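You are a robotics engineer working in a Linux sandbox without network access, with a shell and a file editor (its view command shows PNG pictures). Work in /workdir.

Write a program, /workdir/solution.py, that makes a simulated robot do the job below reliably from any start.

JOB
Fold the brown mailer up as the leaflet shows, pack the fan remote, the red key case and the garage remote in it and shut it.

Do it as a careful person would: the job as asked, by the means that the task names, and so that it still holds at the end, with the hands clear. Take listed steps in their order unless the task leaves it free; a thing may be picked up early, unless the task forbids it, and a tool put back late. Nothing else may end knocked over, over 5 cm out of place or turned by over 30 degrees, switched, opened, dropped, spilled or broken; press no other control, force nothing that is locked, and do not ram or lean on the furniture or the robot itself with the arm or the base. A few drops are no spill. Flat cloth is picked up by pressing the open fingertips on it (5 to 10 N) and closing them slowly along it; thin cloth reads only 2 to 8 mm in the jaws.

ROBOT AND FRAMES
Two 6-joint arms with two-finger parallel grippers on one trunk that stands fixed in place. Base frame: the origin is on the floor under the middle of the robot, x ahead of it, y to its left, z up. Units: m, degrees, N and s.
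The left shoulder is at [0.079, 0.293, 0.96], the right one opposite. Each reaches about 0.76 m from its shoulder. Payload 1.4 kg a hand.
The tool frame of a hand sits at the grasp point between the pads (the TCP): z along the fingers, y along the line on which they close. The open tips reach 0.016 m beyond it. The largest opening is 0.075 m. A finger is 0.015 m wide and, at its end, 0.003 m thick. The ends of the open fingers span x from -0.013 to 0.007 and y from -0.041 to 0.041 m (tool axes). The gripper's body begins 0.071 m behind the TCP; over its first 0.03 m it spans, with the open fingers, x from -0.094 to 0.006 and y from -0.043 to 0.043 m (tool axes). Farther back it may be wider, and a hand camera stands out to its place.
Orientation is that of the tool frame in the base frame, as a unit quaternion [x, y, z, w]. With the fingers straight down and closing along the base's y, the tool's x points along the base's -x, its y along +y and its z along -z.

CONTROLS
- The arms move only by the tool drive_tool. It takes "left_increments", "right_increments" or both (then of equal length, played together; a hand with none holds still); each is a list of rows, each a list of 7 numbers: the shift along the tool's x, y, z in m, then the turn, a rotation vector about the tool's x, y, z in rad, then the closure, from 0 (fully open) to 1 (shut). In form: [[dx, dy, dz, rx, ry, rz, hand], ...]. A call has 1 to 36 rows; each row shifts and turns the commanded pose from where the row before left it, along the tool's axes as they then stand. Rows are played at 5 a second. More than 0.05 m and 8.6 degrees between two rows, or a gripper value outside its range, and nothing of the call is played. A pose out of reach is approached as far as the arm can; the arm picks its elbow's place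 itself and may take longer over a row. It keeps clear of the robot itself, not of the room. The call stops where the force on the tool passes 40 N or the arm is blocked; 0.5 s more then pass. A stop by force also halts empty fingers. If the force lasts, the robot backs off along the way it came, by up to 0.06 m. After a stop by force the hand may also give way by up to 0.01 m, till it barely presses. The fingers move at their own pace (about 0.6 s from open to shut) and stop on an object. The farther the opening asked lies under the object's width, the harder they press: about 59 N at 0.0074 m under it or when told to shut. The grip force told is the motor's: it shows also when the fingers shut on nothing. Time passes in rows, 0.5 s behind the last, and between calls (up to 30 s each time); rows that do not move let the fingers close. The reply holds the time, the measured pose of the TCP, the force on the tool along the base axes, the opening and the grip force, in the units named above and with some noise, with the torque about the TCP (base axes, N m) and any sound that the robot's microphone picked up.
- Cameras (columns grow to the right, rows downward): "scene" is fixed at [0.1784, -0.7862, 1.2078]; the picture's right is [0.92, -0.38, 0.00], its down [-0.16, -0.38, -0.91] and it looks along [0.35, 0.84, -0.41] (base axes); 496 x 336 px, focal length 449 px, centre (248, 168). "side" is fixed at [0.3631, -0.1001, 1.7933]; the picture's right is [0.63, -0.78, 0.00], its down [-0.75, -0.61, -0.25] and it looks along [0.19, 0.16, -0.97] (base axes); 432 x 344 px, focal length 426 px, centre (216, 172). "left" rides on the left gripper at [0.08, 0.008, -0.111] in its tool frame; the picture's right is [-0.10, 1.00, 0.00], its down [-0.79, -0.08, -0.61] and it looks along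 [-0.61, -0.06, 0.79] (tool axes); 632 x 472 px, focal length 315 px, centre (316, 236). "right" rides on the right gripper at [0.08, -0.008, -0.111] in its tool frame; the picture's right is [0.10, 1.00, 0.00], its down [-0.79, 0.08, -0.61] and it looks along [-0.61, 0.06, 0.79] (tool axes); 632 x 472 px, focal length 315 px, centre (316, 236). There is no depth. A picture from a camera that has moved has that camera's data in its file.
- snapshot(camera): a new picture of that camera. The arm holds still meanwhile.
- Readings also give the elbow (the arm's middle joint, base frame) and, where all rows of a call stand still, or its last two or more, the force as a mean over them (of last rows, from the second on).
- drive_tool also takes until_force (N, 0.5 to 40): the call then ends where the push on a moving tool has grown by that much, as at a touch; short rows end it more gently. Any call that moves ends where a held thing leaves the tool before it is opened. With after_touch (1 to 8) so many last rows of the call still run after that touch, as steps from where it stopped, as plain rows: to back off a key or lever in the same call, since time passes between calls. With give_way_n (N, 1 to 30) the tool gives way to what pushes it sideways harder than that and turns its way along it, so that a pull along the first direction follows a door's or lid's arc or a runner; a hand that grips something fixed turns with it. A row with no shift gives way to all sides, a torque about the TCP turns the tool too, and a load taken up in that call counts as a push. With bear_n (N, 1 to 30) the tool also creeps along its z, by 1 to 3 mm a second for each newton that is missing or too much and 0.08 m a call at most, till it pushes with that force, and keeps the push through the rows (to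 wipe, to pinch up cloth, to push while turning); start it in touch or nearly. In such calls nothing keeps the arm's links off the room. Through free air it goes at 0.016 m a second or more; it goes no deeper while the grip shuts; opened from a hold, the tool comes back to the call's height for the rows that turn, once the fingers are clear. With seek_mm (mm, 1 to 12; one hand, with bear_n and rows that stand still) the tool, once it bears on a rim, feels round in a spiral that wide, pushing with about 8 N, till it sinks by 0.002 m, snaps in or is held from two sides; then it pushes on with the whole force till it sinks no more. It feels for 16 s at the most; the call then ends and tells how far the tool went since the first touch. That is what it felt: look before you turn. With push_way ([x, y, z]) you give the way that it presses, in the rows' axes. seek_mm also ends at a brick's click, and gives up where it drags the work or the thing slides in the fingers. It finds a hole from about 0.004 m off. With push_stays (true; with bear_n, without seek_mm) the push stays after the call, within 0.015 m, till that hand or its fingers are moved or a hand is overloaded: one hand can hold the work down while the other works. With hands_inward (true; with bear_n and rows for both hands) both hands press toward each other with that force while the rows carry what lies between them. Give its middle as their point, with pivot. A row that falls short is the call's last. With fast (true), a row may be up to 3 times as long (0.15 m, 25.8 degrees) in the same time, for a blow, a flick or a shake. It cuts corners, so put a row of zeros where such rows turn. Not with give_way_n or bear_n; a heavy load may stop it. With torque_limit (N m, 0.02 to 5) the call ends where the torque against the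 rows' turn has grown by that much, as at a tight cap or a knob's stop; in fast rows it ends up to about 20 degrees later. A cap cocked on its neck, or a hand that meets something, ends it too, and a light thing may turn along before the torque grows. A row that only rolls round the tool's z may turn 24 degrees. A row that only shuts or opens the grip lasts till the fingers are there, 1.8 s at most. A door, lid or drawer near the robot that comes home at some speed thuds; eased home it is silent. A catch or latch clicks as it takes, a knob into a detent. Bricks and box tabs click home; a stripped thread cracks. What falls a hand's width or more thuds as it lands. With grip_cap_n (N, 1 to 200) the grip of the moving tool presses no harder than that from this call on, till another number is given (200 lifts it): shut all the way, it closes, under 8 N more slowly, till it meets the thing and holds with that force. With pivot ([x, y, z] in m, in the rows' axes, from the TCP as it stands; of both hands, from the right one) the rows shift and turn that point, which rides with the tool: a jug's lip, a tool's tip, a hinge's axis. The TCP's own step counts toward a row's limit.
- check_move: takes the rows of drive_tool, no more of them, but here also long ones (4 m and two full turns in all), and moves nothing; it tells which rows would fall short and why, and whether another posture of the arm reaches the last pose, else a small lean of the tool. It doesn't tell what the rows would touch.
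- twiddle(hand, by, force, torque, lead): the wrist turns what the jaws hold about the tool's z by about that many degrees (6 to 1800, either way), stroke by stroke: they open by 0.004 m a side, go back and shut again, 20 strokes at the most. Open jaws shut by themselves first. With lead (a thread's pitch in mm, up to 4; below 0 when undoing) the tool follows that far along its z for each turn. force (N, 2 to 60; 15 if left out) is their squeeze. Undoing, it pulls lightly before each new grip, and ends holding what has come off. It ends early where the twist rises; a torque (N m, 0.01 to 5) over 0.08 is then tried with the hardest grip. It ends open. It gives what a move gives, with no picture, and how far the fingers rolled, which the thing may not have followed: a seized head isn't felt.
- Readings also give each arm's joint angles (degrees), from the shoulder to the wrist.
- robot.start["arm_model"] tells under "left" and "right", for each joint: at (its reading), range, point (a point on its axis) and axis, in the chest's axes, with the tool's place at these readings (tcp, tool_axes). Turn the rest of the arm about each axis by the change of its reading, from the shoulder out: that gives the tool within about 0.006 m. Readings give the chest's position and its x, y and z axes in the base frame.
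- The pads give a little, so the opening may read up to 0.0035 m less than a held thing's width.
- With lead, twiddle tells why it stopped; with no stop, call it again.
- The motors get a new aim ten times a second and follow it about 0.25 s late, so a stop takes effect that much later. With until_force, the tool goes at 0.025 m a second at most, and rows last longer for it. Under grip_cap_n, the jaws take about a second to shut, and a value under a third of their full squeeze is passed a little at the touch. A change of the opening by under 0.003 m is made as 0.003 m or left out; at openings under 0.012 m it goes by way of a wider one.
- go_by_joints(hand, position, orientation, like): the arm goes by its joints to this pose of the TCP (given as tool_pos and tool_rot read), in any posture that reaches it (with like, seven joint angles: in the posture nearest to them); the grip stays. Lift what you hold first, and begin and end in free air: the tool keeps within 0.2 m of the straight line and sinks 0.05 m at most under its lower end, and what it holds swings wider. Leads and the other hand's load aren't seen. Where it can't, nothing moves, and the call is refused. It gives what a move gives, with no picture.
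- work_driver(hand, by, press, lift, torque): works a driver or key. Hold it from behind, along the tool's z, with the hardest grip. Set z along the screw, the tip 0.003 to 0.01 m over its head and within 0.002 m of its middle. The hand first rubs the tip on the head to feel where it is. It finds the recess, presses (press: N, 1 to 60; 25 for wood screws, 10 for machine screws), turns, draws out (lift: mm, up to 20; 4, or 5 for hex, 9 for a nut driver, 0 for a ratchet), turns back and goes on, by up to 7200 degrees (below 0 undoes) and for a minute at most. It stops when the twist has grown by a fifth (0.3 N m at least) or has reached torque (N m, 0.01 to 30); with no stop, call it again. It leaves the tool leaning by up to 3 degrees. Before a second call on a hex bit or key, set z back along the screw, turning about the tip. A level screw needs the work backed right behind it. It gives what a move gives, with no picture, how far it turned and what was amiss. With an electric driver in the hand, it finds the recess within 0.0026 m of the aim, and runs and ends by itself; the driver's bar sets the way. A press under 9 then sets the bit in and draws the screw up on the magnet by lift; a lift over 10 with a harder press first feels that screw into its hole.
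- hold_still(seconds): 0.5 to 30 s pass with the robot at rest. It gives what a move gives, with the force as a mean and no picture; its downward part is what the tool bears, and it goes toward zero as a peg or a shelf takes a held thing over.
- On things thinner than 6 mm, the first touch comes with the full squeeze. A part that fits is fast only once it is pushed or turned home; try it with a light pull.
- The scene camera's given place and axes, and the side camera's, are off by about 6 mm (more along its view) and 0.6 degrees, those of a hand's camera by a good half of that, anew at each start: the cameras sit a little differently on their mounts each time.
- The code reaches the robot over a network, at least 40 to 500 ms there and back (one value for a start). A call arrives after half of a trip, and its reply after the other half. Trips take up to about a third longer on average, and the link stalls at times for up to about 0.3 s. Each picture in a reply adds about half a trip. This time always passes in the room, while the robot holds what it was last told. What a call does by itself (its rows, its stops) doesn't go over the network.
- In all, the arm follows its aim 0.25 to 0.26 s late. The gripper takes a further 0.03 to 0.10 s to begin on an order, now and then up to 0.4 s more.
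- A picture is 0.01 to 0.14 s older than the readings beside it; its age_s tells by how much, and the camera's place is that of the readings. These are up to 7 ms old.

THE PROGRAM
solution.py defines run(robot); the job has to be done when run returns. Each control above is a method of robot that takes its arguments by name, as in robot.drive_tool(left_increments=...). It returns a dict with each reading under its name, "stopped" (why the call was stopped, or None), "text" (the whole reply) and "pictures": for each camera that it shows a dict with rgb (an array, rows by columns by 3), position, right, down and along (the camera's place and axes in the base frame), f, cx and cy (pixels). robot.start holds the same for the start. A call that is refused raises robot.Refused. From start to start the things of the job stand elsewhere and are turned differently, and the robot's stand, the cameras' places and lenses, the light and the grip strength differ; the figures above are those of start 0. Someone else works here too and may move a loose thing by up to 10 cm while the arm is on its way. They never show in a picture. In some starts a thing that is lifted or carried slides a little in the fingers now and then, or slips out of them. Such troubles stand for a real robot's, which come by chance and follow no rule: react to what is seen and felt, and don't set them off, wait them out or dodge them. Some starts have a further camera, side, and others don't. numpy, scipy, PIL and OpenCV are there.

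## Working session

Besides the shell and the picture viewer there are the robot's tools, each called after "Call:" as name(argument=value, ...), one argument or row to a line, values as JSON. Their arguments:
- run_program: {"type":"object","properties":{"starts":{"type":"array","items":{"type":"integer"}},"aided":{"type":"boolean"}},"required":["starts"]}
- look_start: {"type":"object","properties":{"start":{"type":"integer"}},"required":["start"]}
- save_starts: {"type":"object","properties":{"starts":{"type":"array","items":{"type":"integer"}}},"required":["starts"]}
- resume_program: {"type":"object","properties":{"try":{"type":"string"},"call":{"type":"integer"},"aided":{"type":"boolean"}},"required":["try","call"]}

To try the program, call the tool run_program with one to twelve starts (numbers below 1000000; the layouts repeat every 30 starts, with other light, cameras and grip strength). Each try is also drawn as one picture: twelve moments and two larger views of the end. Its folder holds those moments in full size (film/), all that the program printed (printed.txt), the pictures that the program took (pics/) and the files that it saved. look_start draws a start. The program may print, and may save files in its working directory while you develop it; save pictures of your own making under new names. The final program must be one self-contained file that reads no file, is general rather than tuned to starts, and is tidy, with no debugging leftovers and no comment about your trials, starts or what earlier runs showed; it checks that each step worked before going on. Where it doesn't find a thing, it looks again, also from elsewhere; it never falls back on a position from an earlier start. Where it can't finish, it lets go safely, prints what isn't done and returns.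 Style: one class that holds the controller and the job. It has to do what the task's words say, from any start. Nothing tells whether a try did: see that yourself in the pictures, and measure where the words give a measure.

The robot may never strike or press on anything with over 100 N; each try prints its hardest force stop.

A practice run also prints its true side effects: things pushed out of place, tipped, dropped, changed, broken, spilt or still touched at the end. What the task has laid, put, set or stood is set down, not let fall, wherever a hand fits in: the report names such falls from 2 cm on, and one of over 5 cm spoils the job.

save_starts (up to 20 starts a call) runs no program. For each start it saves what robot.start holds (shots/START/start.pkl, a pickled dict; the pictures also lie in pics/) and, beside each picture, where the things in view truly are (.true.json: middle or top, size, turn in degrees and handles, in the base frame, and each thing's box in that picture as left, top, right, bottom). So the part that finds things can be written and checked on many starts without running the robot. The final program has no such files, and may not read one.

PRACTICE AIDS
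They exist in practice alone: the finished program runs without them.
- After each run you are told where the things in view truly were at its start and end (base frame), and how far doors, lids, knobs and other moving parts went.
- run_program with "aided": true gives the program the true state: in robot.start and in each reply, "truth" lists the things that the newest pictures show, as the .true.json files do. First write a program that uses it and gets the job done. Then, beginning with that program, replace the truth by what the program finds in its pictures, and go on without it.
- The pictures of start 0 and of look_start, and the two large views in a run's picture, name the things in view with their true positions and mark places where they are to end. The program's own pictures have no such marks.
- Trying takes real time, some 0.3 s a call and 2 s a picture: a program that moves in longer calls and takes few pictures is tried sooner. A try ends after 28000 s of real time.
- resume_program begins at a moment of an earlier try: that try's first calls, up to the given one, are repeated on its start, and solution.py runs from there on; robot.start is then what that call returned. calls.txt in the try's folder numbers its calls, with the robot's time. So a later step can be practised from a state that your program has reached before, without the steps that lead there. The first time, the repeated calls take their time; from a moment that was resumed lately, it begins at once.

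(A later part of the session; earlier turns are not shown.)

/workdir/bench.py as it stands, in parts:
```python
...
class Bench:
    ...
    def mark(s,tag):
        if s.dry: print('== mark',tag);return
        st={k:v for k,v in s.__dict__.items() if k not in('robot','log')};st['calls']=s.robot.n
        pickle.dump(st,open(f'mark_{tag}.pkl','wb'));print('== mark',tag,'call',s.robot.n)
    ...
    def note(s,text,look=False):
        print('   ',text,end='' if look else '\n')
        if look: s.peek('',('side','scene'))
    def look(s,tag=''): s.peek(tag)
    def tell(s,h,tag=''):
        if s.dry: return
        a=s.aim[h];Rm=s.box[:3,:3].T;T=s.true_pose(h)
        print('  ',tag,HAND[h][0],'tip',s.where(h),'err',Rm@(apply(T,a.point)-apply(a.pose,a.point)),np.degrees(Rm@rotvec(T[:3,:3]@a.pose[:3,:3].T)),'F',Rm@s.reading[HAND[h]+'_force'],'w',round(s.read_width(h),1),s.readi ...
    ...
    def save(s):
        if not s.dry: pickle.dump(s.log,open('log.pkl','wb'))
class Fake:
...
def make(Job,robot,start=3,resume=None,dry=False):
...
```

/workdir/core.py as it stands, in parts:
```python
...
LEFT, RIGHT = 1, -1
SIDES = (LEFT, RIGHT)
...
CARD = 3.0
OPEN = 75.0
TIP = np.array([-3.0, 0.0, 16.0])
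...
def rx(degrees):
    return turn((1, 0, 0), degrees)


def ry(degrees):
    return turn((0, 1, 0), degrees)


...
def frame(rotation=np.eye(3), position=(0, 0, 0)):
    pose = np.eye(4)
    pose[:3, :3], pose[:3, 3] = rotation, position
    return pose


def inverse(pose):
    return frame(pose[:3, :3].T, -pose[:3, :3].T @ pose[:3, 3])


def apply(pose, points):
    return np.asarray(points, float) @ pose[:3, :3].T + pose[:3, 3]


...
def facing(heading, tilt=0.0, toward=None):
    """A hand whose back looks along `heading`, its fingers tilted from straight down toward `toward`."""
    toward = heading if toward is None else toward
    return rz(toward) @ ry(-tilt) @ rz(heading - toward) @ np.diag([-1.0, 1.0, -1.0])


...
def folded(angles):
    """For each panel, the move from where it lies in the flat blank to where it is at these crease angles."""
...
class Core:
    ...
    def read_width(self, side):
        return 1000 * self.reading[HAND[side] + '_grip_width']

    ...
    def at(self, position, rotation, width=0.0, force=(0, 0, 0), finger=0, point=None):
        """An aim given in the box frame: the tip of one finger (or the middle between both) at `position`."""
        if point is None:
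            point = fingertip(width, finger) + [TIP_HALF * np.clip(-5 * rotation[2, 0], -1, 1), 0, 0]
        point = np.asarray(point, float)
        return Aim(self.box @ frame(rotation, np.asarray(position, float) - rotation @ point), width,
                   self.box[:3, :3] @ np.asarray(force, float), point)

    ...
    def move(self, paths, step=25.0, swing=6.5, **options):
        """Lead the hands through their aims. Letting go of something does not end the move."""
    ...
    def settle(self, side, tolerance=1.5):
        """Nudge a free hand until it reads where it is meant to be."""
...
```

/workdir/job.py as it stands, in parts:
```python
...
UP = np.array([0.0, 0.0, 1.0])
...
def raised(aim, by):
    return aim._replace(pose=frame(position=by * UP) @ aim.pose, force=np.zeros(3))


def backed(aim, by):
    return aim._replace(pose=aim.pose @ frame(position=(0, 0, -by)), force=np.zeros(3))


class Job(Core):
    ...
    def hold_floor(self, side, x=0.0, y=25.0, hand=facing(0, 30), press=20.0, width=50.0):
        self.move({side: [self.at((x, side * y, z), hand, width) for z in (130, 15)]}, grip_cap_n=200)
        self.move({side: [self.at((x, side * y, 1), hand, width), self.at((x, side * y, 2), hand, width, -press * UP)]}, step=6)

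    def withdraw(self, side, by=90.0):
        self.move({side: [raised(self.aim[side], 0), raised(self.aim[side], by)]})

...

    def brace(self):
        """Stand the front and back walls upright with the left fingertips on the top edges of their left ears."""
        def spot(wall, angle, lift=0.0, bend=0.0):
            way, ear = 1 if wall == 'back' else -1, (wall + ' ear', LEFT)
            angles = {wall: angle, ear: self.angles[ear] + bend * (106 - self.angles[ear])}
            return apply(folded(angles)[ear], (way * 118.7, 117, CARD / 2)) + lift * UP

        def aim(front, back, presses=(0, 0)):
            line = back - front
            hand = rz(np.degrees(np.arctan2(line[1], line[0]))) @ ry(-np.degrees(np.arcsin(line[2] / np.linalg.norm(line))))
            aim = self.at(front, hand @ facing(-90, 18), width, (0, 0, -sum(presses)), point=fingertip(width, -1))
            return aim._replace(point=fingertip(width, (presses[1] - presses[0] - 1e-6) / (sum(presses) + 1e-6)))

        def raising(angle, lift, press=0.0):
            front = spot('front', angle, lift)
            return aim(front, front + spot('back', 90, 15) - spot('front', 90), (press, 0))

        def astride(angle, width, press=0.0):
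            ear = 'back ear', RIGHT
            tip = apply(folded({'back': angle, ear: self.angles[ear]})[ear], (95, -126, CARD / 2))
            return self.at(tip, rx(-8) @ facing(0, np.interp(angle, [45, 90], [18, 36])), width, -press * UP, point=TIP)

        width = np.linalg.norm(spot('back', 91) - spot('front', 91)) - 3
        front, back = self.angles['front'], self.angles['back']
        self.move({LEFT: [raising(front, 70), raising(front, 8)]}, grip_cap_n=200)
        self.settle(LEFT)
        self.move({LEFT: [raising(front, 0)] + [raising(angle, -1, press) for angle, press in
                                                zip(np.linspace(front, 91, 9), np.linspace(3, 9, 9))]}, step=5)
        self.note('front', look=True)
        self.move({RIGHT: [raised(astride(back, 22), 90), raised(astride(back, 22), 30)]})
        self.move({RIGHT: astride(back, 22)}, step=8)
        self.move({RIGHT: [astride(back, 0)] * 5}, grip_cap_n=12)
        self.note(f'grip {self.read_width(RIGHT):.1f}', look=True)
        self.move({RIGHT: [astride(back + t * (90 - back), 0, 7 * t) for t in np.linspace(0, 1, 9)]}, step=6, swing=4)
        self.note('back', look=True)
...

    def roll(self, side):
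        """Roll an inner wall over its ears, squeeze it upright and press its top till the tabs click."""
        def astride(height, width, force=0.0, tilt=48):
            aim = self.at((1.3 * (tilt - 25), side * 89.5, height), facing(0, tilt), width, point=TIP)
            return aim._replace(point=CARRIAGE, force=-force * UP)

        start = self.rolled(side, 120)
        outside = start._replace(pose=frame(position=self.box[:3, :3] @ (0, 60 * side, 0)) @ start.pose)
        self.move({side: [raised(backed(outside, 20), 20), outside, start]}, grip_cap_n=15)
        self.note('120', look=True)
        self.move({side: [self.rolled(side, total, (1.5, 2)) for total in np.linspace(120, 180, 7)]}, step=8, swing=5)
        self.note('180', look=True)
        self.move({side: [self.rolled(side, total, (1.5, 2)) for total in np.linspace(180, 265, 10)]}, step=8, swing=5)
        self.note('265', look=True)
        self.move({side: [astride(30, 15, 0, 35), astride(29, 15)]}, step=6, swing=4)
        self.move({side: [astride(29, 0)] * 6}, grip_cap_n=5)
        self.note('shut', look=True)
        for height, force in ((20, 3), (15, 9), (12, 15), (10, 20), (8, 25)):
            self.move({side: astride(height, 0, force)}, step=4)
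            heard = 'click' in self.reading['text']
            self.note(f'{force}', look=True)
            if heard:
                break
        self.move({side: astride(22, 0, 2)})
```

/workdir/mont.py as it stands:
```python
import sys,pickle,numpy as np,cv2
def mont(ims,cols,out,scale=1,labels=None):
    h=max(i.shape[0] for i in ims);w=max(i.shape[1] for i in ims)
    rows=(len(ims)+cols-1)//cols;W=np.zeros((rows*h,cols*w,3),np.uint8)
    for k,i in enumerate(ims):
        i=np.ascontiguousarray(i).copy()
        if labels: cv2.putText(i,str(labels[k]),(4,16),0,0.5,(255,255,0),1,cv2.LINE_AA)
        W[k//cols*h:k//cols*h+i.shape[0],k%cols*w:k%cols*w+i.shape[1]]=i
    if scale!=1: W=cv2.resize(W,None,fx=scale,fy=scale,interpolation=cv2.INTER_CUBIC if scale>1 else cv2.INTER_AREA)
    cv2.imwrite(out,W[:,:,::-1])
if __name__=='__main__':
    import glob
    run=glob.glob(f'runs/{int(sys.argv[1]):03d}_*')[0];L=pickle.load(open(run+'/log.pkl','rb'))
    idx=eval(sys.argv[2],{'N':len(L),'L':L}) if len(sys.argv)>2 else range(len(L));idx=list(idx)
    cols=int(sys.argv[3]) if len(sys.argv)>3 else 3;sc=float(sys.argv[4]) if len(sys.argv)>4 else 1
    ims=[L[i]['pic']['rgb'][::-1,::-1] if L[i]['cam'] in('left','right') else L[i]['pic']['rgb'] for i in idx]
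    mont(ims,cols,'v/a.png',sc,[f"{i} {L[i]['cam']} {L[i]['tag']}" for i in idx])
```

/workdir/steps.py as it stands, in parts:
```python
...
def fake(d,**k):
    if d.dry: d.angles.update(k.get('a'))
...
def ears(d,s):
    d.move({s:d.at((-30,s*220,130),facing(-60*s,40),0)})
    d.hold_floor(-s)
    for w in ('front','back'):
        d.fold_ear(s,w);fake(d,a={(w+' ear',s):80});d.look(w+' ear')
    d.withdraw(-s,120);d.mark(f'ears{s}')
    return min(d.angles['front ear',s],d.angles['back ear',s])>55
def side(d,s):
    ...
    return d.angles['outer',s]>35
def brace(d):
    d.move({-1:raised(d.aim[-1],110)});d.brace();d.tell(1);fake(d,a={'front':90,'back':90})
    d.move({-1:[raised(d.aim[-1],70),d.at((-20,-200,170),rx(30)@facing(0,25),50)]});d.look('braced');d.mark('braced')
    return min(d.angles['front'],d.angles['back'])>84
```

```bash
cd /workdir
python3 - <<'E'
import cv2,numpy as np,json
im=cv2.imread('start0/pics/000_right.png');print(im.shape)
import pickle
s=pickle.load(open('shots/3/start.pkl','rb'))
from core import *
p=s['pictures']['right'];im=p['rgb'][:,:,::-1].copy()
T=frame(Rotation.from_quat(s['right_tool_rot']).as_matrix(),1000*np.array(s['right_tool_pos']))
def pr(P):
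    X=apply(T,P)-1000*np.array(p['position']);return np.c_[X@p['right'],X@p['down']]/(X@p['along'])[:,None]*p['f']+[p['cx'],p['cy']]
g=(np.clip(im/255.,0,1)**0.5*255).astype(np.uint8);g=cv2.resize(g,None,fx=2,fy=2,interpolation=cv2.INTER_CUBIC)
for f in(-1,1):
    for t in np.arange(0,70,10):
        for v in (0,5,10,15,20,25):
            u=pr([[5,f*(37.5+v),16-t]])[0]*2
            cv2.circle(g,tuple(int(x) for x in u),2,(0,0,255) if v%10==0 else (0,255,255),-1)
cv2.imwrite('v/a.png',g[300:])
E
```

```text
(472, 632, 3)
```

View /workdir/v/a.png

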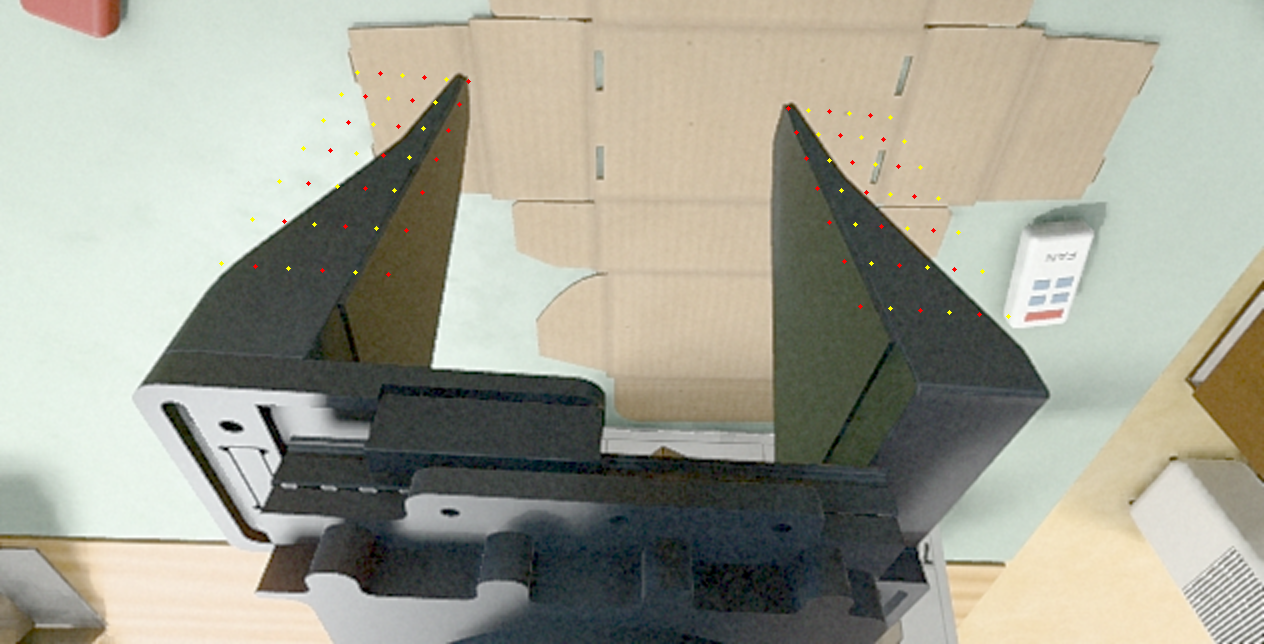

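```bash
cd /workdir && python3 - <<'E'
s=open('job.py').read()
a=s.index("    def brace(self):");b=s.index("    def roll(self")
s=s[:a]+'''    def brace(self):
        """Lay the left fingers across both left ears and shut them, which draws the front and back walls upright."""
        poses = folded(self.angles)
        front, back = (apply(poses[wall + ' ear', LEFT], (way * 105, 143.5, CARD / 2)) for wall, way in (('front', -1), ('back', 1)))
        depth = np.interp((back - front)[0] / 2 + 8, [47, 60], [32, 58])
        middle, hand = (front + back) / 2, facing(-90, 57)
        top = max(front[2], back[2], 67.0)

        def aim(share, lift=0.0, press=0.0):
            height = np.interp(share, [0, 0.3, 0.6, 1], [top, 66, 61, 52 + (depth - 32) / 5])
            place = ((1 - share) * middle[0], middle[1] + share * (80 - middle[1]), height + lift)
            return self.at(place, hand, OPEN * (1 - share), -press * UP, point=(5, 0, 16 - depth))

        self.move({LEFT: [raised(backed(aim(0, 10), 60), 50), aim(0, 30), aim(0, 8)]}, grip_cap_n=200)
        self.settle(LEFT)
        self.move({LEFT: [aim(0), aim(0, -1, 10)]}, step=4)
        self.note(f'landed {depth:.0f}', look=True)
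        self.move({LEFT: [aim(share, -1, 10 + 6 * share) for share in np.linspace(0, 0.5, 9)]})
        self.note('half', look=True)
        self.move({LEFT: [aim(share, -1, 10 + 6 * share) for share in np.linspace(0.5, 1, 9)]})
        self.note('up', look=True)

    def unbrace(self):
        aim = self.aim[LEFT]
        self.move({LEFT: [aim._replace(force=aim.force / 3), raised(aim, 0), raised(aim, 30)]}, step=6)

'''+s[b:]
open('job.py','w').write(s)
s=open('steps.py').read()
a=s.index("def brace(d):")
s=s[:a]+'''def brace(d):
    d.move({-1:[raised(d.aim[-1],60),d.at((-20,-210,150),rx(40)@facing(0,25),50)]})
    for i in range(3):
        d.brace();d.tell(1);fake(d,a={'front':90,'back':90});d.look('braced')
        if min(d.angles['front'],d.angles['back'])>86: break
        d.unbrace();d.look('unbraced')
    else: return
    d.mark('braced');return True
'''
open('steps.py','w').write(s)
E
cat > solution.py <<'E'
import sys; sys.path.insert(0,'/workdir')
from steps import *
def run(robot,dry=False):
    d=make(Job,robot,3,resume=(53,'ears1'),dry=dry)
    try: job(d)
    finally: d.save()
def job(d):
    if not(side(d,-1) and brace(d)): return
    d.roll(-1);d.look('rolled');d.mark('rolled-1')
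if __name__=='__main__': run(Fake(),True)
E
python3 solution.py | grep -E "WARN|Err|mark|line" | cut -c1-250 | sed -n '/mark side/,$p' | head -12
```

```text
== mark side-1
  WARN 183 touch l LFE -1 fing-1; touch l LBE 3 fing+1
  WARN 184 touch l LFE -1 fing-1; touch l LBE 1 fing+1
  WARN 185 touch l LFE 2 fing-1
== mark braced
  WARN 186 touch l LFE 1 fing-1; touch r RT 2 fing-1; touch r RI -1 fing-1
  WARN 187 touch l LFE 1 fing-1; touch r RI -1 fing-1
  WARN 188 touch l LFE 1 fing-1; touch r RI -1 fing-1; touch r RFE 1 fing+1
  WARN 189 touch l LFE 1 fing-1; touch r RFE 1 fing+1
  WARN 190 touch l LFE 1 fing-1; touch r RBE -1 fing-1
  WARN 191 touch l LFE 1 fing-1; touch r RBE -1 fing-1; touch r RFE 2 fing-1
  WARN 192 touch l LFE 1 fing-1; touch r RFE 1 fing-1; touch r RBE -1 fing-1
```

Call:
resume_program(
  try="053_start3",
  call=160,
  aided=true,
)

```text
start 3: the program ran to its end; ended at 479 s after 79 calls; force stops 0; side effects: none; picture: runs/058_start3/film.png
truly, at the start (base frame, m): brown mailer middle [0.422, -0.046, 0.741], turned -88.0 degrees; fan remote middle [0.529, 0.18, 0.748], turned -78.0 degrees; brown mailer inside top [0.426, -0.046, 0.743], turned -88.0 degrees; red key case middle [0.342, -0.4, 0.748], turned 69.0 degrees; garage remote middle [0.316, 0.246, 0.748], turned 164.0 degrees; brown mailer right front ear middle [0.337, -0.165, 0.741], turned to -0.0 degrees (shut 90.0, open 0.0); brown mailer front wall middle [0.332, -0.049, 0.741], turned to 0.0 degrees (shut 90.0, open 0.0); brown mailer left front ear middle [0.328, 0.067, 0.741], turned to -0.0 degrees (shut 90.0, open 0.0); brown mailer right outer wall middle [0.427, -0.171, 0.741], turned to -0.0 degrees (shut 90.0, open 0.0);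 brown mailer right wall top middle [0.428, -0.206, 0.741], turned to 0.0 degrees (shut 90.0, open 0.0); brown mailer left wall top middle [0.416, 0.114, 0.741], turned to 0.0 degrees (shut 90.0, open 0.0); brown mailer left outer wall middle [0.417, 0.079, 0.741], turned to -0.0 degrees (shut 90.0, open 0.0); brown mailer left inner wall middle [0.415, 0.148, 0.741], turned to 0.0 degrees (shut 90.0, open 0.0); brown mailer right inner wall middle [0.429, -0.24, 0.741], turned to 0.0 degrees (shut 90.0, open 0.0); brown mailer right back ear middle [0.515, -0.159, 0.741], turned to 0.0 degrees (shut 90.0, open 0.0); brown mailer back wall middle [0.513, -0.042, 0.741], turned to -0.0 degrees (shut 90.0, open 0.0)
truly, at the end (base frame, m): brown mailer middle [0.331, -0.092, 0.741], turned -74.0 degrees; fan remote middle [0.529, 0.18, 0.748], turned -78.0 degrees; brown mailer inside top [0.335, -0.091, 0.743], turned -74.0 degrees; red key case middle [0.342, -0.4, 0.748], turned 69.0 degrees; garage remote middle [0.316, 0.246, 0.748], turned 164.0 degrees; brown mailer left front ear middle [0.25, -0.012, 0.78], turned to 67.9 degrees (shut 90.0, open 0.0); brown mailer left back ear middle [0.363, 0.031, 0.776], turned to 43.6 degrees (shut 90.0, open 0.0); brown mailer right inner wall middle [0.371, -0.228, 0.828], turned to 19.2 degrees (shut 90.0, open 0.0); brown mailer left outer wall middle [0.296, 0.028, 0.742], turned to 0.0 degrees (shut 90.0, open 0.0); brown mailer left wall top middle [0.286, 0.061, 0.742], turned to 0.1 degrees (shut 90.0, open 0.0); brown mailer right wall top middle [0.368, -0.218, 0.796], turned to 1.0 degrees (shut 90.0, open 0.0); brown mailer front wall middle [0.258, -0.113, 0.768], turned to 57.4 degrees (shut 90.0, open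 0.0); brown mailer back wall middle [0.408, -0.069, 0.765], turned to 48.3 degrees (shut 90.0, open 0.0); brown mailer left inner wall middle [0.276, 0.094, 0.742], turned to 0.0 degrees (shut 90.0, open 0.0); brown mailer left lid wing middle [0.436, 0.049, 0.831], turned to -0.0 degrees (shut 90.0, open 0.0); brown mailer right outer wall middle [0.363, -0.199, 0.767], turned to 54.5 degrees (shut 90.0, open 0.0)
truly, parts that move: brown mailer right front ear turns from 90 (shut) to 0 (open) degrees: -0 at the start, -0 to 114.8 on the way, 96.4 at the end; brown mailer front wall turns from 90 (shut) to 0 (open) degrees: 0 at the start, 0 to 78.3 on the way, 57.4 at the end; brown mailer left front ear turns from 90 (shut) to 0 (open) degrees: -0 at the start, -0 to 104.5 on the way, 67.9 at the end; brown mailer right outer wall turns from 90 (shut) to 0 (open) degrees: -0 at the start, -0 to 104.2 on the way, 54.5 at the end; brown mailer right wall top turns from 90 (shut) to 0 (open) degrees: 0 at the start, -0.9 to 8.6 on the way, 1 at the end; brown mailer left wall top turns from 90 (shut) to 0 (open) degrees: 0 at the start, 0 to 0.1 on the way, 0.1 at the end; brown mailer left outer wall turns from 90 (shut) to 0 (open) degrees: -0 at the start, -0 to 8.2 on the way, 0 at the end; brown mailer left inner wall turns from 90 (shut) to 0 (open) degrees: 0 at the start, 0 to 0 on the way, 0 at the end
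    w 55.9 inside -3.7
    w 55.9  [1]  t 378.5 FW49 LFE102 RFE96 RBE96 RI39 RW1 | ([0.418, -0.039, 0.742], 2.0, 0)
  [2] rel t 384.1 FW49 LFE102 RFE96 RBE92 RT-1 RI16 RW1 | ([0.417, -0.035, 0.741], 1.0, 0)
    lifted  [4]  t 401.2 FW49 BW46 LFE102 LBE91 RFE96 RBE92 RO9 RT9 RI33 | ([0.417, -0.035, 0.741], 1.0, 0)
    lifted  [6]  t 404.1 FW49 BW46 LFE101 LBE91 RFE96 RBE92 RO51 RT1 RI19 | ([0.417, -0.035, 0.741], 1.0, 0)
    pushed  [8]  t 412.6 FW50 BW46 LFE101 LBE91 RFE115 RBE112 RO104 RT1 RI19 | ([0.417, -0.035, 0.741], 1.0, 0)
  [9] side t 418.6 FW50 BW46 LFE101 LBE91 RFE97 RBE92 RO58 RT1 RI19 | ([0.417, -0.035, 0.741], 1.0, 0)
== mark side-1 call 194
    landed 55  [11]  t 430.5 FW50 BW46 LFE104 LBE91 RFE97 RBE92 RT1 RI19 | ([0.417, -0.035, 0.742], 1.0, 0)
    half  [13]  t 433.9 FW77 BW39 LFE103 LBE90 RFE97 RBE92 RT1 RI19 | ([0.412, -0.031, 0.741], 1.0, 0)
    up  [15]  t 437.3 FW62 BW43 LFE86 LBE59 RT1 RI19 RW1 | ([0.362, -0.032, 0.741], -10.0, 0)
    l tip [15.1 95.2 34.2] err [-18.7   7.  -21.4] [2.  4.8 0.5] F [ 0.1  0.6 10.9] w 0.0 38.2
  [16] braced t 437.3 FW62 BW43 LFE86 LBE59 RT1 RI19 RW1 | ([0.362, -0.032, 0.741], -10.0, 0)
  [17] unbraced t 441.5 FW62 BW43 LFE86 LBE73 RBE91 RT1 RI19 | ([0.363, -0.032, 0.741], -11.0, 0)
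    landed 45  [19]  t 450.4 FW64 BW46 LFE70 LBE61 RT1 RI19 RW1 | ([0.363, -0.032, 0.742], -10.0, 0)
    half  [21]  t 453.8 FW62 BW47 LFE82 LBE32 RT1 RI19 RW1 | ([0.335, -0.037, 0.741], -10.0, 0)
    up  [23]  t 457.4 FW60 BW47 LFE85 LBE56 RFE96 RT1 RI19 RW1 | ([0.325, -0.04, 0.741], -5.0, 0)
    l tip [-2.5 97.4 29.5] err [-19.1  13.9 -24.1] [4.8 4.7 1.3] F [-1.   0.6  9.3] w 0.0 42.1
  [24] braced t 457.4 FW60 BW47 LFE85 LBE56 RFE96 RT1 RI19 RW1 | ([0.325, -0.04, 0.741], -5.0, 0)
  [25] unbraced t 461.6 FW60 BW47 LFE85 LBE56 RI19 RW1 | ([0.325, -0.04, 0.741], -5.0, 0)
    landed 48  [27]  t 466.8 FW63 BW46 LFE52 LBE15 RT1 RI19 RW1 | ([0.311, -0.053, 0.742], 0.0, 0)
    half  [29]  t 470.7 FW57 BW47 LFE46 LBE40 RT1 RI19 RW1 | ([0.315, -0.066, 0.741], 8.0, 0)
    up  [31]  t 474.3 FW57 BW48 LFE68 LBE44 RBE91 RO54 RT1 RI19 | ([0.33, -0.089, 0.742], 16.0, 0)
    l tip [ -5.6 131.7  31.6] err [ -8.6  26.3 -22.6] [6.9 3.8 2. ] F [-0.4  8.2 17. ] w 0.0 42.4
  [32] braced t 474.3 FW57 BW48 LFE68 LBE44 RBE91 RO54 RT1 RI19 | ([0.33, -0.089, 0.742], 16.0, 0)
  [33] unbraced t 478.5 FW57 BW48 LFE68 LBE44 RO54 RT1 RI19 | ([0.331, -0.092, 0.741], 16.0, 0)
```

```bash
cd /workdir && cat > zoom.py <<'E'
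import sys,pickle,cv2,glob,numpy as np
from mont import mont
L=pickle.load(open(glob.glob(f'runs/{int(sys.argv[1]):03d}_*')[0]+'/log.pkl','rb'))
idx=eval(sys.argv[2]);cols=int(sys.argv[3]);half=float(sys.argv[4]) if len(sys.argv)>4 else 0.13
off=np.array(eval(sys.argv[5]))/1000 if len(sys.argv)>5 else np.array([0,0,0.05])
ims=[];c=None
for i in idx:
    p=L[i]['pic']
    for t in L[i]['truth'] or []:
        if t['name']=='brown mailer': c=np.array([*t['centre'][:2],0.74])
    X=c+off-np.array(p['position']);d=X@p['along'];u=np.array([X@p['right'],X@p['down']])/d*p['f']+[p['cx'],p['cy']];r=half/d*p['f']
    k=440/(2*r);M=np.array([[k,0,220-k*u[0]],[0,k,180-k*u[1]]])
    im=cv2.warpAffine(p['rgb'],M,(440,360),flags=cv2.INTER_CUBIC);ims.append((255*(im/255.)**0.65).astype(np.uint8))
mont(ims,cols,'v/a.png',1,idx)
E
python3 zoom.py 58 "[10,12,14,11,13,15]" 3 0.14 "[0,50,60]"
```

```text
(no output)
```

View /workdir/v/a.png

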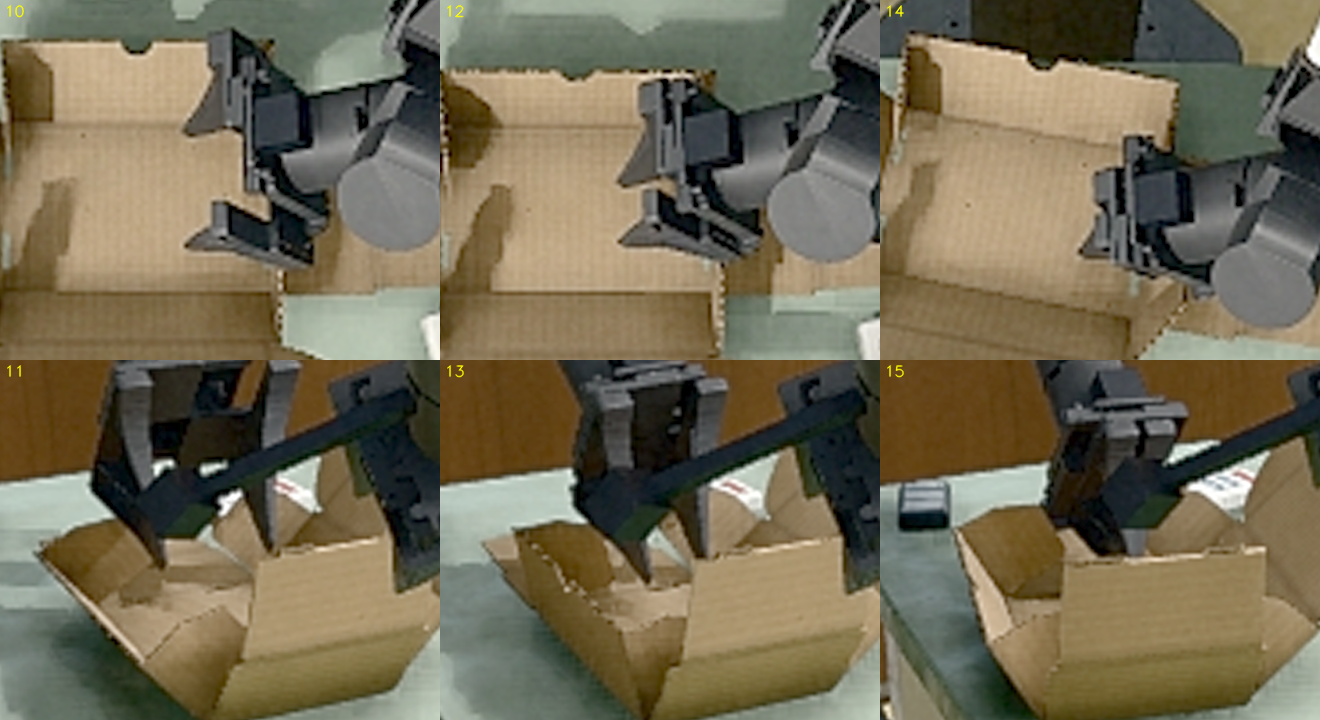

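```bash
cd /workdir
python3 - <<'E'
s=open('job.py').read()
a=s.index("    def brace(self):")
s=s[:a]+'''    def nudge(self, wall):
        """Draw a wall up by its left ear's edge, so that it comes to rest as high as its crease lets it."""
        ear, way = (wall + ' ear', LEFT), 1 if wall == 'back' else -1

        def aim(angle, lift=0.0, press=0.0):
            edge = apply(folded({wall: angle, ear: self.angles[ear]})[ear], (way * 107, 140, CARD / 2))
            return self.at(edge + (1 + lift) * UP, facing(-90, 57), 0, -press * UP, point=(5, 0, -18))

        start = self.angles[wall]
        self.move({LEFT: [aim(start, 40), aim(start, 6)]}, grip_cap_n=200)
        self.move({LEFT: [aim(start, 0), aim(start, -1, 7)] + [aim(angle, 0, 7) for angle in np.linspace(start, 80, 6)]}, step=5)
        self.note('nudge', look=True)
        self.move({LEFT: [aim(62, 2, 3), aim(58, 6), aim(58, 30)]}, step=6)

'''+s[a:]
open('job.py','w').write(s)
s=open('steps.py').read()
a=s.index("def brace(d):")
s=s[:a]+'''def brace(d):
    d.move({-1:[raised(d.aim[-1],110)],1:d.at((0,150,140),facing(-90,57),0)})
    d.hold_floor(-1,0,35,width=16);d.look('held')
    for w in('front','back'): d.nudge(w);fake(d,a={w:60});d.look(w)
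    d.mark('nudged')
    return brace2(d)
def brace2(d):
    d.brace();d.tell(1);fake(d,a={'front':90,'back':90});d.look('braced')
    if min(d.angles['front'],d.angles['back'])<84: return
    d.withdraw(-1,130);d.move({-1:d.at((-20,-210,170),rx(40)@facing(0,25),50)});d.look('free')
    d.mark('braced');return min(d.angles['front'],d.angles['back'])>84
'''
open('steps.py','w').write(s)
E
cat > solution.py <<'E'
import sys; sys.path.insert(0,'/workdir')
from steps import *
def run(robot,dry=False):
    d=make(Job,robot,3,resume=(58,'side-1'),dry=dry)
    try: job(d)
    finally: d.save()
def job(d):
    if not brace(d): return
    d.roll(-1);d.look('rolled');d.mark('rolled-1')
if __name__=='__main__': run(Fake(),True)
E
python3 solution.py | grep -E "WARN|Err|mark|line" | cut -c1-250 | sed '/mark braced/q'
```

```text
  WARN 199 touch l LFE -1 fing-1
  WARN 200 touch l LFE -1 fing-1
  WARN 202 touch l LBE -0 fing-1
  WARN 203 touch l LBE 0 fing+1
== mark nudged
  WARN 205 touch l LFE 0 fing-1; touch l LBE 3 fing+1
  WARN 206 touch l LFE 0 fing-1; touch l LBE -1 fing+1
  WARN 207 touch l LFE 2 fing-1; touch l LBE -0 fing+1
  WARN 208 touch l LFE -0 fing-1; touch l LBE 3 fing+1
  WARN 209 touch l LFE -0 fing-1; touch l LBE 3 fing+1
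== mark braced
```

Call:
resume_program(
  try="058_start3",
  call=194,
  aided=true,
)

```text
start 3: the program ran to its end; ended at 464 s after 28 calls; force stops 0; side effects: parcel is still touched; parcel left front ear is still touched; picture: runs/059_start3/film.png
truly, at the start (base frame, m): brown mailer middle [0.422, -0.046, 0.741], turned -88.0 degrees; fan remote middle [0.529, 0.18, 0.748], turned -78.0 degrees; brown mailer inside top [0.426, -0.046, 0.743], turned -88.0 degrees; red key case middle [0.342, -0.4, 0.748], turned 69.0 degrees; garage remote middle [0.316, 0.246, 0.748], turned 164.0 degrees; brown mailer right front ear middle [0.337, -0.165, 0.741], turned to -0.0 degrees (shut 90.0, open 0.0); brown mailer front wall middle [0.332, -0.049, 0.741], turned to 0.0 degrees (shut 90.0, open 0.0); brown mailer left front ear middle [0.328, 0.067, 0.741], turned to -0.0 degrees (shut 90.0, open 0.0); brown mailer right outer wall middle [0.427, -0.171, 0.741], turned to -0.0 degrees (shut 90.0, open 0.0); brown mailer right wall top middle [0.428, -0.206, 0.741], turned to 0.0 degrees (shut 90.0, open 0.0); brown mailer left wall top middle [0.416, 0.114, 0.741], turned to 0.0 degrees (shut 90.0, open 0.0); brown mailer left outer wall middle [0.417, 0.079, 0.741], turned to -0.0 degrees (shut 90.0, open 0.0); brown mailer left inner wall middle [0.415, 0.148, 0.741], turned to 0.0 degrees (shut 90.0, open 0.0); brown mailer right inner wall middle [0.429, -0.24, 0.741], turned to 0.0 degrees (shut 90.0, open 0.0); brown mailer right back ear middle [0.515, -0.159, 0.741], turned to 0.0 degrees (shut 90.0, open 0.0); brown mailer back wall middle [0.513, -0.042, 0.741], turned to -0.0 degrees (shut 90.0, open 0.0)
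truly, at the end (base frame, m): brown mailer middle [0.415, -0.035, 0.741], turned -88.0 degrees; fan remote middle [0.529, 0.18, 0.748], turned -78.0 degrees; brown mailer inside top [0.419, -0.035, 0.743], turned -88.0 degrees; red key case middle [0.342, -0.4, 0.748], turned 69.0 degrees; garage remote middle [0.316, 0.246, 0.748], turned 164.0 degrees; brown mailer left outer wall middle [0.41, 0.09, 0.742], turned to 0.0 degrees (shut 90.0, open 0.0); brown mailer left front ear middle [0.362, 0.054, 0.78], turned to 86.0 degrees (shut 90.0, open 0.0); brown mailer left back ear middle [0.473, 0.066, 0.78], turned to 70.2 degrees (shut 90.0, open 0.0); brown mailer right front ear middle [0.369, -0.124, 0.78], turned to 96.6 degrees (shut 90.0, open 0.0); brown mailer front wall middle [0.342, -0.038, 0.769], turned to 62.4 degrees (shut 90.0, open 0.0); brown mailer right outer wall middle [0.42, -0.145, 0.768], turned to 58.0 degrees (shut 90.0, open 0.0); brown mailer right back ear middle [0.479, -0.122, 0.781], turned to 91.7 degrees (shut 90.0, open 0.0); brown mailer left wall top middle [0.409, 0.124, 0.742], turned to -0.0 degrees (shut 90.0, open 0.0); brown mailer back wall middle [0.496, -0.032, 0.765], turned to 47.4 degrees (shut 90.0, open 0.0); brown mailer right wall top middle [0.42, -0.164, 0.798], turned to 1.2 degrees (shut 90.0, open 0.0); brown mailer left inner wall middle [0.408, 0.159, 0.742], turned to -0.0 degrees (shut 90.0, open 0.0)
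truly, parts that move: brown mailer right front ear turns from 90 (shut) to 0 (open) degrees: -0 at the start, -0 to 114.8 on the way, 96.6 at the end; brown mailer front wall turns from 90 (shut) to 0 (open) degrees: 0 at the start, 0 to 90.1 on the way, 62.4 at the end; brown mailer left front ear turns from 90 (shut) to 0 (open) degrees: -0 at the start, -0 to 101.6 on the way, 86 at the end; brown mailer right outer wall turns from 90 (shut) to 0 (open) degrees: -0 at the start, -0 to 104.2 on the way, 58 at the end; brown mailer right wall top turns from 90 (shut) to 0 (open) degrees: 0 at the start, -0.9 to 8.6 on the way, 1.2 at the end; brown mailer left wall top turns from 90 (shut) to 0 (open) degrees: 0 at the start, 0 to 0 on the way, -0 at the end; brown mailer left outer wall turns from 90 (shut) to 0 (open) degrees: -0 at the start, -0 to 0.3 on the way, 0 at the end; brown mailer left inner wall turns from 90 (shut) to 0 (open) degrees: 0 at the start, 0 to 0 on the way, -0 at the end
  [0] held t 429.1 FW50 BW46 LFE101 LBE91 RFE97 RBE92 RO58 RT1 RI19 | ([0.417, -0.035, 0.741], 1.0, 0)
    nudge  [2]  t 435.7 FW87 BW46 LFE96 LBE91 RFE97 RBE92 RO58 RT1 RI19 | ([0.417, -0.035, 0.741], 1.0, 0)
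  [3] front t 439.2 FW62 BW46 LFE85 LBE91 RFE97 RBE92 RO58 RT1 RI19 | ([0.417, -0.035, 0.741], 1.0, 0)
    nudge  [5]  t 445.6 FW62 BW52 LFE85 LBE73 RFE97 RBE92 RO58 RT1 | ([0.417, -0.035, 0.741], 1.0, 0)
  [6] back t 449.4 FW62 BW43 LFE85 LBE78 RFE97 RBE92 RO58 RT1 | ([0.417, -0.035, 0.741], 1.0, 0)
== mark nudged call 210
    landed 45  [8]  t 455.6 FW63 BW46 LFE73 LBE65 RFE97 RBE92 RO58 RT1 RI19 | ([0.417, -0.035, 0.741], 1.0, 0)
    half  [10]  t 459.1 FW90 BW47 LFE71 LBE45 RFE97 RBE92 RO58 RT1 | ([0.417, -0.035, 0.741], 1.0, 0)
    up  [12]  t 462.5 FW62 BW47 LFE86 LBE70 RFE97 RBE92 RO58 RT1 | ([0.415, -0.035, 0.741], 2.0, 0)
    l tip [-1.9 95.9 29.1] err [ -5.3  16.  -24.4] [4.5 1.9 2.3] F [3.4 0.7 9.7] w 0.0 0.0
  [13] braced t 462.5 FW62 BW47 LFE86 LBE70 RFE97 RBE92 RO58 RT1 | ([0.415, -0.035, 0.741], 2.0, 0)
```

```bash
cd /workdir
grep -n -A22 "def hold_front" job_old1.py
```

```text
88:    def hold_front(self, side, y=30.0, press=12.0):
89-        hand = facing(-90 * side, 22)
90-        self.move({side: [self.at((-72, side * y, z), hand, OPEN) for z in (110, 12)]})
91-        self.move({side: [self.at((-59, side * y, 10), hand, 20), self.at((-59, side * y, 10), hand, 0),
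92-                          self.at((-59, side * y, 10), hand, 0)]}, step=3, grip_cap_n=25)
93-        self.move({side: [self.at((-59, side * y, 2), hand, 0), self.at((-59, side * y, 2), hand, 0, -press * UP)]}, step=4)
94-
95-    def let_go_front(self, side):
96-        aim = self.aim[side]
97-        self.move({side: [aim._replace(width=OPEN)] * 4}, grip_cap_n=200)
98-        self.move({side: raised(self.aim[side], 10)})
99-        self.move({side: [self.at((-75, self.where(side)[1], z), facing(-90 * side, 22), OPEN) for z in (20, 100)]})
100-
101-    def fold_front_ear(self, side):
102-        def aim(angle, force=0.0):
103-            pose = folded({'front': 90, ('front ear', side): angle})['front ear', side]
104-            hand = facing(side * 35, 35, -side * np.interp(angle, [0, 110], [20, 65]))
105-            return self.at(apply(pose, (-59 - 28, side * 128, -5)), hand, 0, force * pose[:3, 2])
106-
107-        self.move({side: [raised(aim(-35), 90), aim(-35)]})
108-        force = 0
109-        for a, b in ((-35, 20), (20, 50), (50, 80), (80, 112), (112, 112)):
110-            more = force + (b - max(a, 0)) * 0.05
```

```bash
cd /workdir && python3 - <<'E'
s=open('job.py').read()
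a=s.index("    def nudge(self, wall):");b=s.index("    def roll(self")
s=s[:a]+'''    def brace(self):
        """Stand the front and back walls upright and leave the left hand holding both by their left ears.

        It grips the back ear and lays its fingers down on the front ear, while the right hand holds the front wall.
        """
        def wall(angle, width=0.0, press=0.0):
            tip = apply(folded({'front': angle})['front'], (-95, -38, CARD / 2))
            return self.at(tip, ry(angle - 90) @ facing(90, 22), width, -press * UP, point=TIP)

        def ear(angle, bend, width=0.0, press=0.0):
            name = 'back ear', LEFT
            move = folded({'back': angle, name: bend})[name] @ inverse(folded({'back': 88, name: 90})[name])
            aim = self.at(apply(move, (31, 90, 31.4)), move[:3, :3] @ facing(0, 55), width, -press * UP, point=TIP)
            return aim._replace(point=np.array([5.0, 0.0, -28.0]))

        front, back, bend = self.angles['front'], self.angles['back'], self.angles['back ear', LEFT]
        starts = {LEFT: ear(back, bend, 30), RIGHT: wall(front, 30)}
        self.move({side: [raised(backed(aim, 45), 50), backed(aim, 45)] for side, aim in starts.items()}, grip_cap_n=200)
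        self.move(starts, step=10)
        for side in SIDES:
            self.settle(side)
        self.move({side: [aim._replace(width=0)] * 6 for side, aim in starts.items()}, grip_cap_n=25)
        self.note(f'grips {self.read_width(1):.1f} {self.read_width(-1):.1f}', look=True)
        self.move({RIGHT: [wall(front + t * (91 - front), 0, 4 + 6 * t) for t in np.linspace(0, 1, 8)]}, step=6, swing=4)
        self.note('front', look=True)
        self.move({LEFT: [ear(back + t * (88 - back), bend + t * (90 - bend), 0, 2 * t) for t in np.linspace(0, 1, 8)]}, step=6, swing=4)
        self.note('back', look=True)
        self.move({LEFT: ear(89, 90, 0, 16)})
        self.note('pressed', look=True)
        self.move({RIGHT: [wall(91), wall(91, 30), wall(91, 30), backed(wall(91, 30), 50)]})

'''+s[b:]
open('job.py','w').write(s)
s=open('steps.py').read()
a=s.index("def brace(d):")
s=s[:a]+'''def brace(d):
    d.move({-1:[raised(d.aim[-1],110)],1:d.at((30,110,150),facing(0,15),30)})
    d.brace();d.tell(1);fake(d,a={'front':90,'back':90})
    d.move({-1:[raised(d.aim[-1],60),d.at((-20,-210,170),rx(40)@facing(0,25),50)]});d.look('free')
    d.mark('braced');return min(d.angles['front'],d.angles['back'])>82
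'''
open('steps.py','w').write(s)
E
python3 solution.py | grep -E "WARN|Err|mark|line" | cut -c1-250 | head -16
```

```text
  WARN 198 touch l LBE -2 fing-1; touch r FW -2 fing-1
  WARN 199 touch l LBE -2 fing-1; touch r FW -2 fing-1
  WARN 200 touch l LBE -2 fing-1; HANDS 4 ('w2', 'w2')
  WARN 201 touch l LBE -0 fing-1
  WARN 202 touch l LBE -0 fing-1; HANDS 13 ('w2', 'plate')
  WARN 203 touch l LBE -1 fing-1
== mark braced
  WARN 204 touch l LBE -1 fing-1; touch r RI -1 fing-1; touch r RO 3 fing-1; touch r RT -1 fing-1
  WARN 205 touch l LBE -1 fing-1; touch r RO -1 fing-1; touch r RT -1 fing-1; touch r RI -1 fing-1
  WARN 206 touch l LBE -1 fing-1; touch r RI -1 fing-1; touch r RFE 1 fing+1
  WARN 207 touch l LBE -1 fing-1; touch r RFE 0 fing+1; touch r RI -0 plate
  WARN 208 touch l LBE -1 fing-1; touch r RBE -1 fing-1; touch r RI -0 plate
  WARN 209 touch l LBE -1 fing-1; touch r RBE -1 fing-1; touch r RI -1 plate; touch r RFE 2 fing-1
  WARN 210 touch l LBE -1 fing-1; touch r RFE 1 fing-1; touch r RBE -1 fing-1; touch r RI -1 plate
  WARN 211 touch l LBE -1 fing-1; touch r RFE 1 plate; touch r RBE -1 fing-1; touch r RI -1 plate; touch r RO 3 fing-1; touch r RT 2 plate
  WARN 212 touch l LBE -1 fing-1; touch r RFE 0 plate; touch r RBE -1 fing-1; touch r RO 2 fing-1; touch r RT 1 plate; touch r RI -1 plate
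```

```bash
cd /workdir && sed -i 's/(-95, -38, CARD \/ 2)/(-95, -42, CARD \/ 2)/; s/ry(angle - 90) @ facing(90, 22)/ry(angle - 90) @ facing(90, 27)/' job.py && python3 solution.py | grep -E "WARN|Err|mark|line" | cut -c1-250 | sed '/mark/q'
```

```text
  WARN 198 touch l LBE -2 fing-1; touch r FW -1 fing-1
  WARN 199 touch l LBE -2 fing-1; touch r FW -1 fing-1
  WARN 200 touch l LBE -2 fing-1
  WARN 201 touch l LBE -0 fing-1
  WARN 202 touch l LBE -0 fing-1
  WARN 203 touch l LBE -1 fing-1
== mark braced
```

Call:
resume_program(
  try="058_start3",
  call=194,
  aided=true,
)

```text
start 3: the program ran to its end; ended at 484 s after 51 calls; force stops 0; side effects: parcel left back ear is still touched; parcel right roll is still touched; parcel right inner is still touched; parcel left front ear is still touched; picture: runs/060_start3/film.png
truly, at the start (base frame, m): brown mailer middle [0.422, -0.046, 0.741], turned -88.0 degrees; fan remote middle [0.529, 0.18, 0.748], turned -78.0 degrees; brown mailer inside top [0.426, -0.046, 0.743], turned -88.0 degrees; red key case middle [0.342, -0.4, 0.748], turned 69.0 degrees; garage remote middle [0.316, 0.246, 0.748], turned 164.0 degrees; brown mailer right front ear middle [0.337, -0.165, 0.741], turned to -0.0 degrees (shut 90.0, open 0.0); brown mailer front wall middle [0.332, -0.049, 0.741], turned to 0.0 degrees (shut 90.0, open 0.0); brown mailer left front ear middle [0.328, 0.067, 0.741], turned to -0.0 degrees (shut 90.0, open 0.0); brown mailer right outer wall middle [0.427, -0.171, 0.741], turned to -0.0 degrees (shut 90.0, open 0.0); brown mailer right wall top middle [0.428, -0.206, 0.741], turned to 0.0 degrees (shut 90.0, open 0.0); brown mailer left wall top middle [0.416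, 0.114, 0.741], turned to 0.0 degrees (shut 90.0, open 0.0); brown mailer left outer wall middle [0.417, 0.079, 0.741], turned to -0.0 degrees (shut 90.0, open 0.0); brown mailer left inner wall middle [0.415, 0.148, 0.741], turned to 0.0 degrees (shut 90.0, open 0.0); brown mailer right inner wall middle [0.429, -0.24, 0.741], turned to 0.0 degrees (shut 90.0, open 0.0); brown mailer right back ear middle [0.515, -0.159, 0.741], turned to 0.0 degrees (shut 90.0, open 0.0); brown mailer back wall middle [0.513, -0.042, 0.741], turned to -0.0 degrees (shut 90.0, open 0.0)
truly, at the end (base frame, m): brown mailer middle [0.413, -0.029, 0.741], turned -87.0 degrees; fan remote middle [0.529, 0.18, 0.748], turned -78.0 degrees; brown mailer inside top [0.417, -0.029, 0.743], turned -87.0 degrees; red key case middle [0.342, -0.4, 0.748], turned 69.0 degrees; garage remote middle [0.316, 0.246, 0.748], turned 164.0 degrees; brown mailer left back ear middle [0.445, 0.062, 0.775], turned to 91.5 degrees (shut 90.0, open 0.0); brown mailer right outer wall middle [0.419, -0.145, 0.764], turned to 44.9 degrees (shut 90.0, open 0.0); brown mailer right back ear middle [0.454, -0.118, 0.775], turned to 86.9 degrees (shut 90.0, open 0.0); brown mailer right wall top middle [0.42, -0.169, 0.789], turned to 6.2 degrees (shut 90.0, open 0.0); brown mailer right inner wall middle [0.419, -0.142, 0.801], turned to 110.4 degrees (shut 90.0, open 0.0); brown mailer left front ear middle [0.376, 0.053, 0.771], turned to 104.4 degrees (shut 90.0, open 0.0); brown mailer right front ear middle [0.386, -0.121, 0.771], turned to 89.2 degrees (shut 90.0, open 0.0); brown mailer left outer wall middle [0.406, 0.096, 0.742], turned to 0.4 degrees (shut 90.0, open 0.0); brown mailer left wall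 top middle [0.404, 0.131, 0.742], turned to -0.0 degrees (shut 90.0, open 0.0); brown mailer back wall middle [0.476, -0.026, 0.773], turned to 82.5 degrees (shut 90.0, open 0.0); brown mailer left lid wing middle [0.482, 0.08, 0.862], turned to -0.0 degrees (shut 90.0, open 0.0)
truly, parts that move: brown mailer right front ear turns from 90 (shut) to 0 (open) degrees: -0 at the start, -0 to 96.7 on the way, 89.2 at the end; brown mailer front wall turns from 90 (shut) to 0 (open) degrees: 0 at the start, 0 to 92.4 on the way, 92.4 at the end; brown mailer left front ear turns from 90 (shut) to 0 (open) degrees: -0 at the start, -0 to 104.4 on the way, 104.4 at the end; brown mailer right outer wall turns from 90 (shut) to 0 (open) degrees: -0 at the start, -0 to 90.6 on the way, 44.9 at the end; brown mailer right wall top turns from 90 (shut) to 0 (open) degrees: 0 at the start, -1 to 10 on the way, 6.2 at the end; brown mailer left wall top turns from 90 (shut) to 0 (open) degrees: 0 at the start, 0 to 0 on the way, -0 at the end; brown mailer left outer wall turns from 90 (shut) to 0 (open) degrees: -0 at the start, -0 to 0.4 on the way, 0.4 at the end; brown mailer left inner wall turns from 90 (shut) to 0 (open) degrees: 0 at the start, 0 to 0 on the way, -0 at the end
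    grips 2.2 2.2  [1]  t 433.4 FW49 BW46 LFE101 LBE91 RFE97 RO58 RT1 | ([0.417, -0.033, 0.742], 1.0, 0)
    front  [3]  t 438.2 FW91 BW45 LFE101 LBE91 RFE97 RO58 RT1 RI19 | ([0.415, -0.033, 0.742], 1.0, 0)
    back  [5]  t 443.4 FW92 BW84 LFE102 LBE90 RFE97 RBE92 RO58 RT1 | ([0.414, -0.033, 0.743], 2.0, 1)
    pressed  [7]  t 446.1 FW92 BW84 LFE103 LBE90 RFE97 RBE92 RO58 RT1 | ([0.414, -0.033, 0.743], 2.0, 1)
    l tip [-11.2  91.5  45.9] err [-0.8  1.5 -3. ] [ 0.1  0.9 -0.4] F [ 3.7  1.  16.5] w 2.6 27.5
  [8] free t 454.7 FW92 BW84 LFE103 LBE90 RT1 RI19 | ([0.414, -0.033, 0.742], 2.0, 0)
== mark braced call 215
    120  [10]  t 457.5 BW83 LFE103 LBE90 RFE97 RBE92 RO74 RI19 RW1 | ([0.415, -0.032, 0.742], 3.0, 0)
    180  [12]  t 461.1 BW83 LFE103 LBE90 RFE97 RBE92 RO91 RT-1 RI18 RW1 | ([0.415, -0.031, 0.741], 4.0, 0)
    265  [14]  t 464.7 FW92 BW83 LFE103 LBE90 RFE97 RBE92 RO78 RT7 RI50 | ([0.416, -0.03, 0.741], 4.0, 0)
    shut  [16]  t 469.8 BW83 LFE104 LBE91 RFE89 RBE83 RO47 RT8 RI103 | ([0.414, -0.03, 0.743], 3.0, 1)
    3  [18]  t 472.0 BW82 LFE104 LBE91 RFE89 RBE83 RO42 RT8 RI111 | ([0.413, -0.029, 0.741], 3.0, 0)
    9  [20]  t 474.0 BW82 LFE104 LBE91 RFE89 RBE83 RO41 RT8 RI112 | ([0.413, -0.029, 0.741], 3.0, 0)
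    15  [22]  t 476.5 BW82 LFE104 LBE91 RFE89 RBE85 RO41 RT8 RI112 | ([0.413, -0.029, 0.741], 3.0, 0)
    20  [24]  t 478.5 BW82 LFE104 LBE91 RFE89 RBE86 RO41 RT8 RI113 | ([0.413, -0.029, 0.741], 3.0, 0)
    25  [26]  t 480.5 BW82 LFE104 LBE91 RFE89 RBE87 RO41 RT8 RI113 | ([0.413, -0.029, 0.741], 3.0, 0)
  [27] rolled t 483.7 BW82 LFE104 LBE92 RFE89 RBE87 RO45 RT6 RI110 | ([0.413, -0.029, 0.741], 3.0, 0)
== mark rolled-1 call 245
```

```bash
cd /workdir
python3 zoom.py 60 "[9,11,13,10,12,14]" 3 0.15 "[0,-90,80]"
```

```text
(no output)
```

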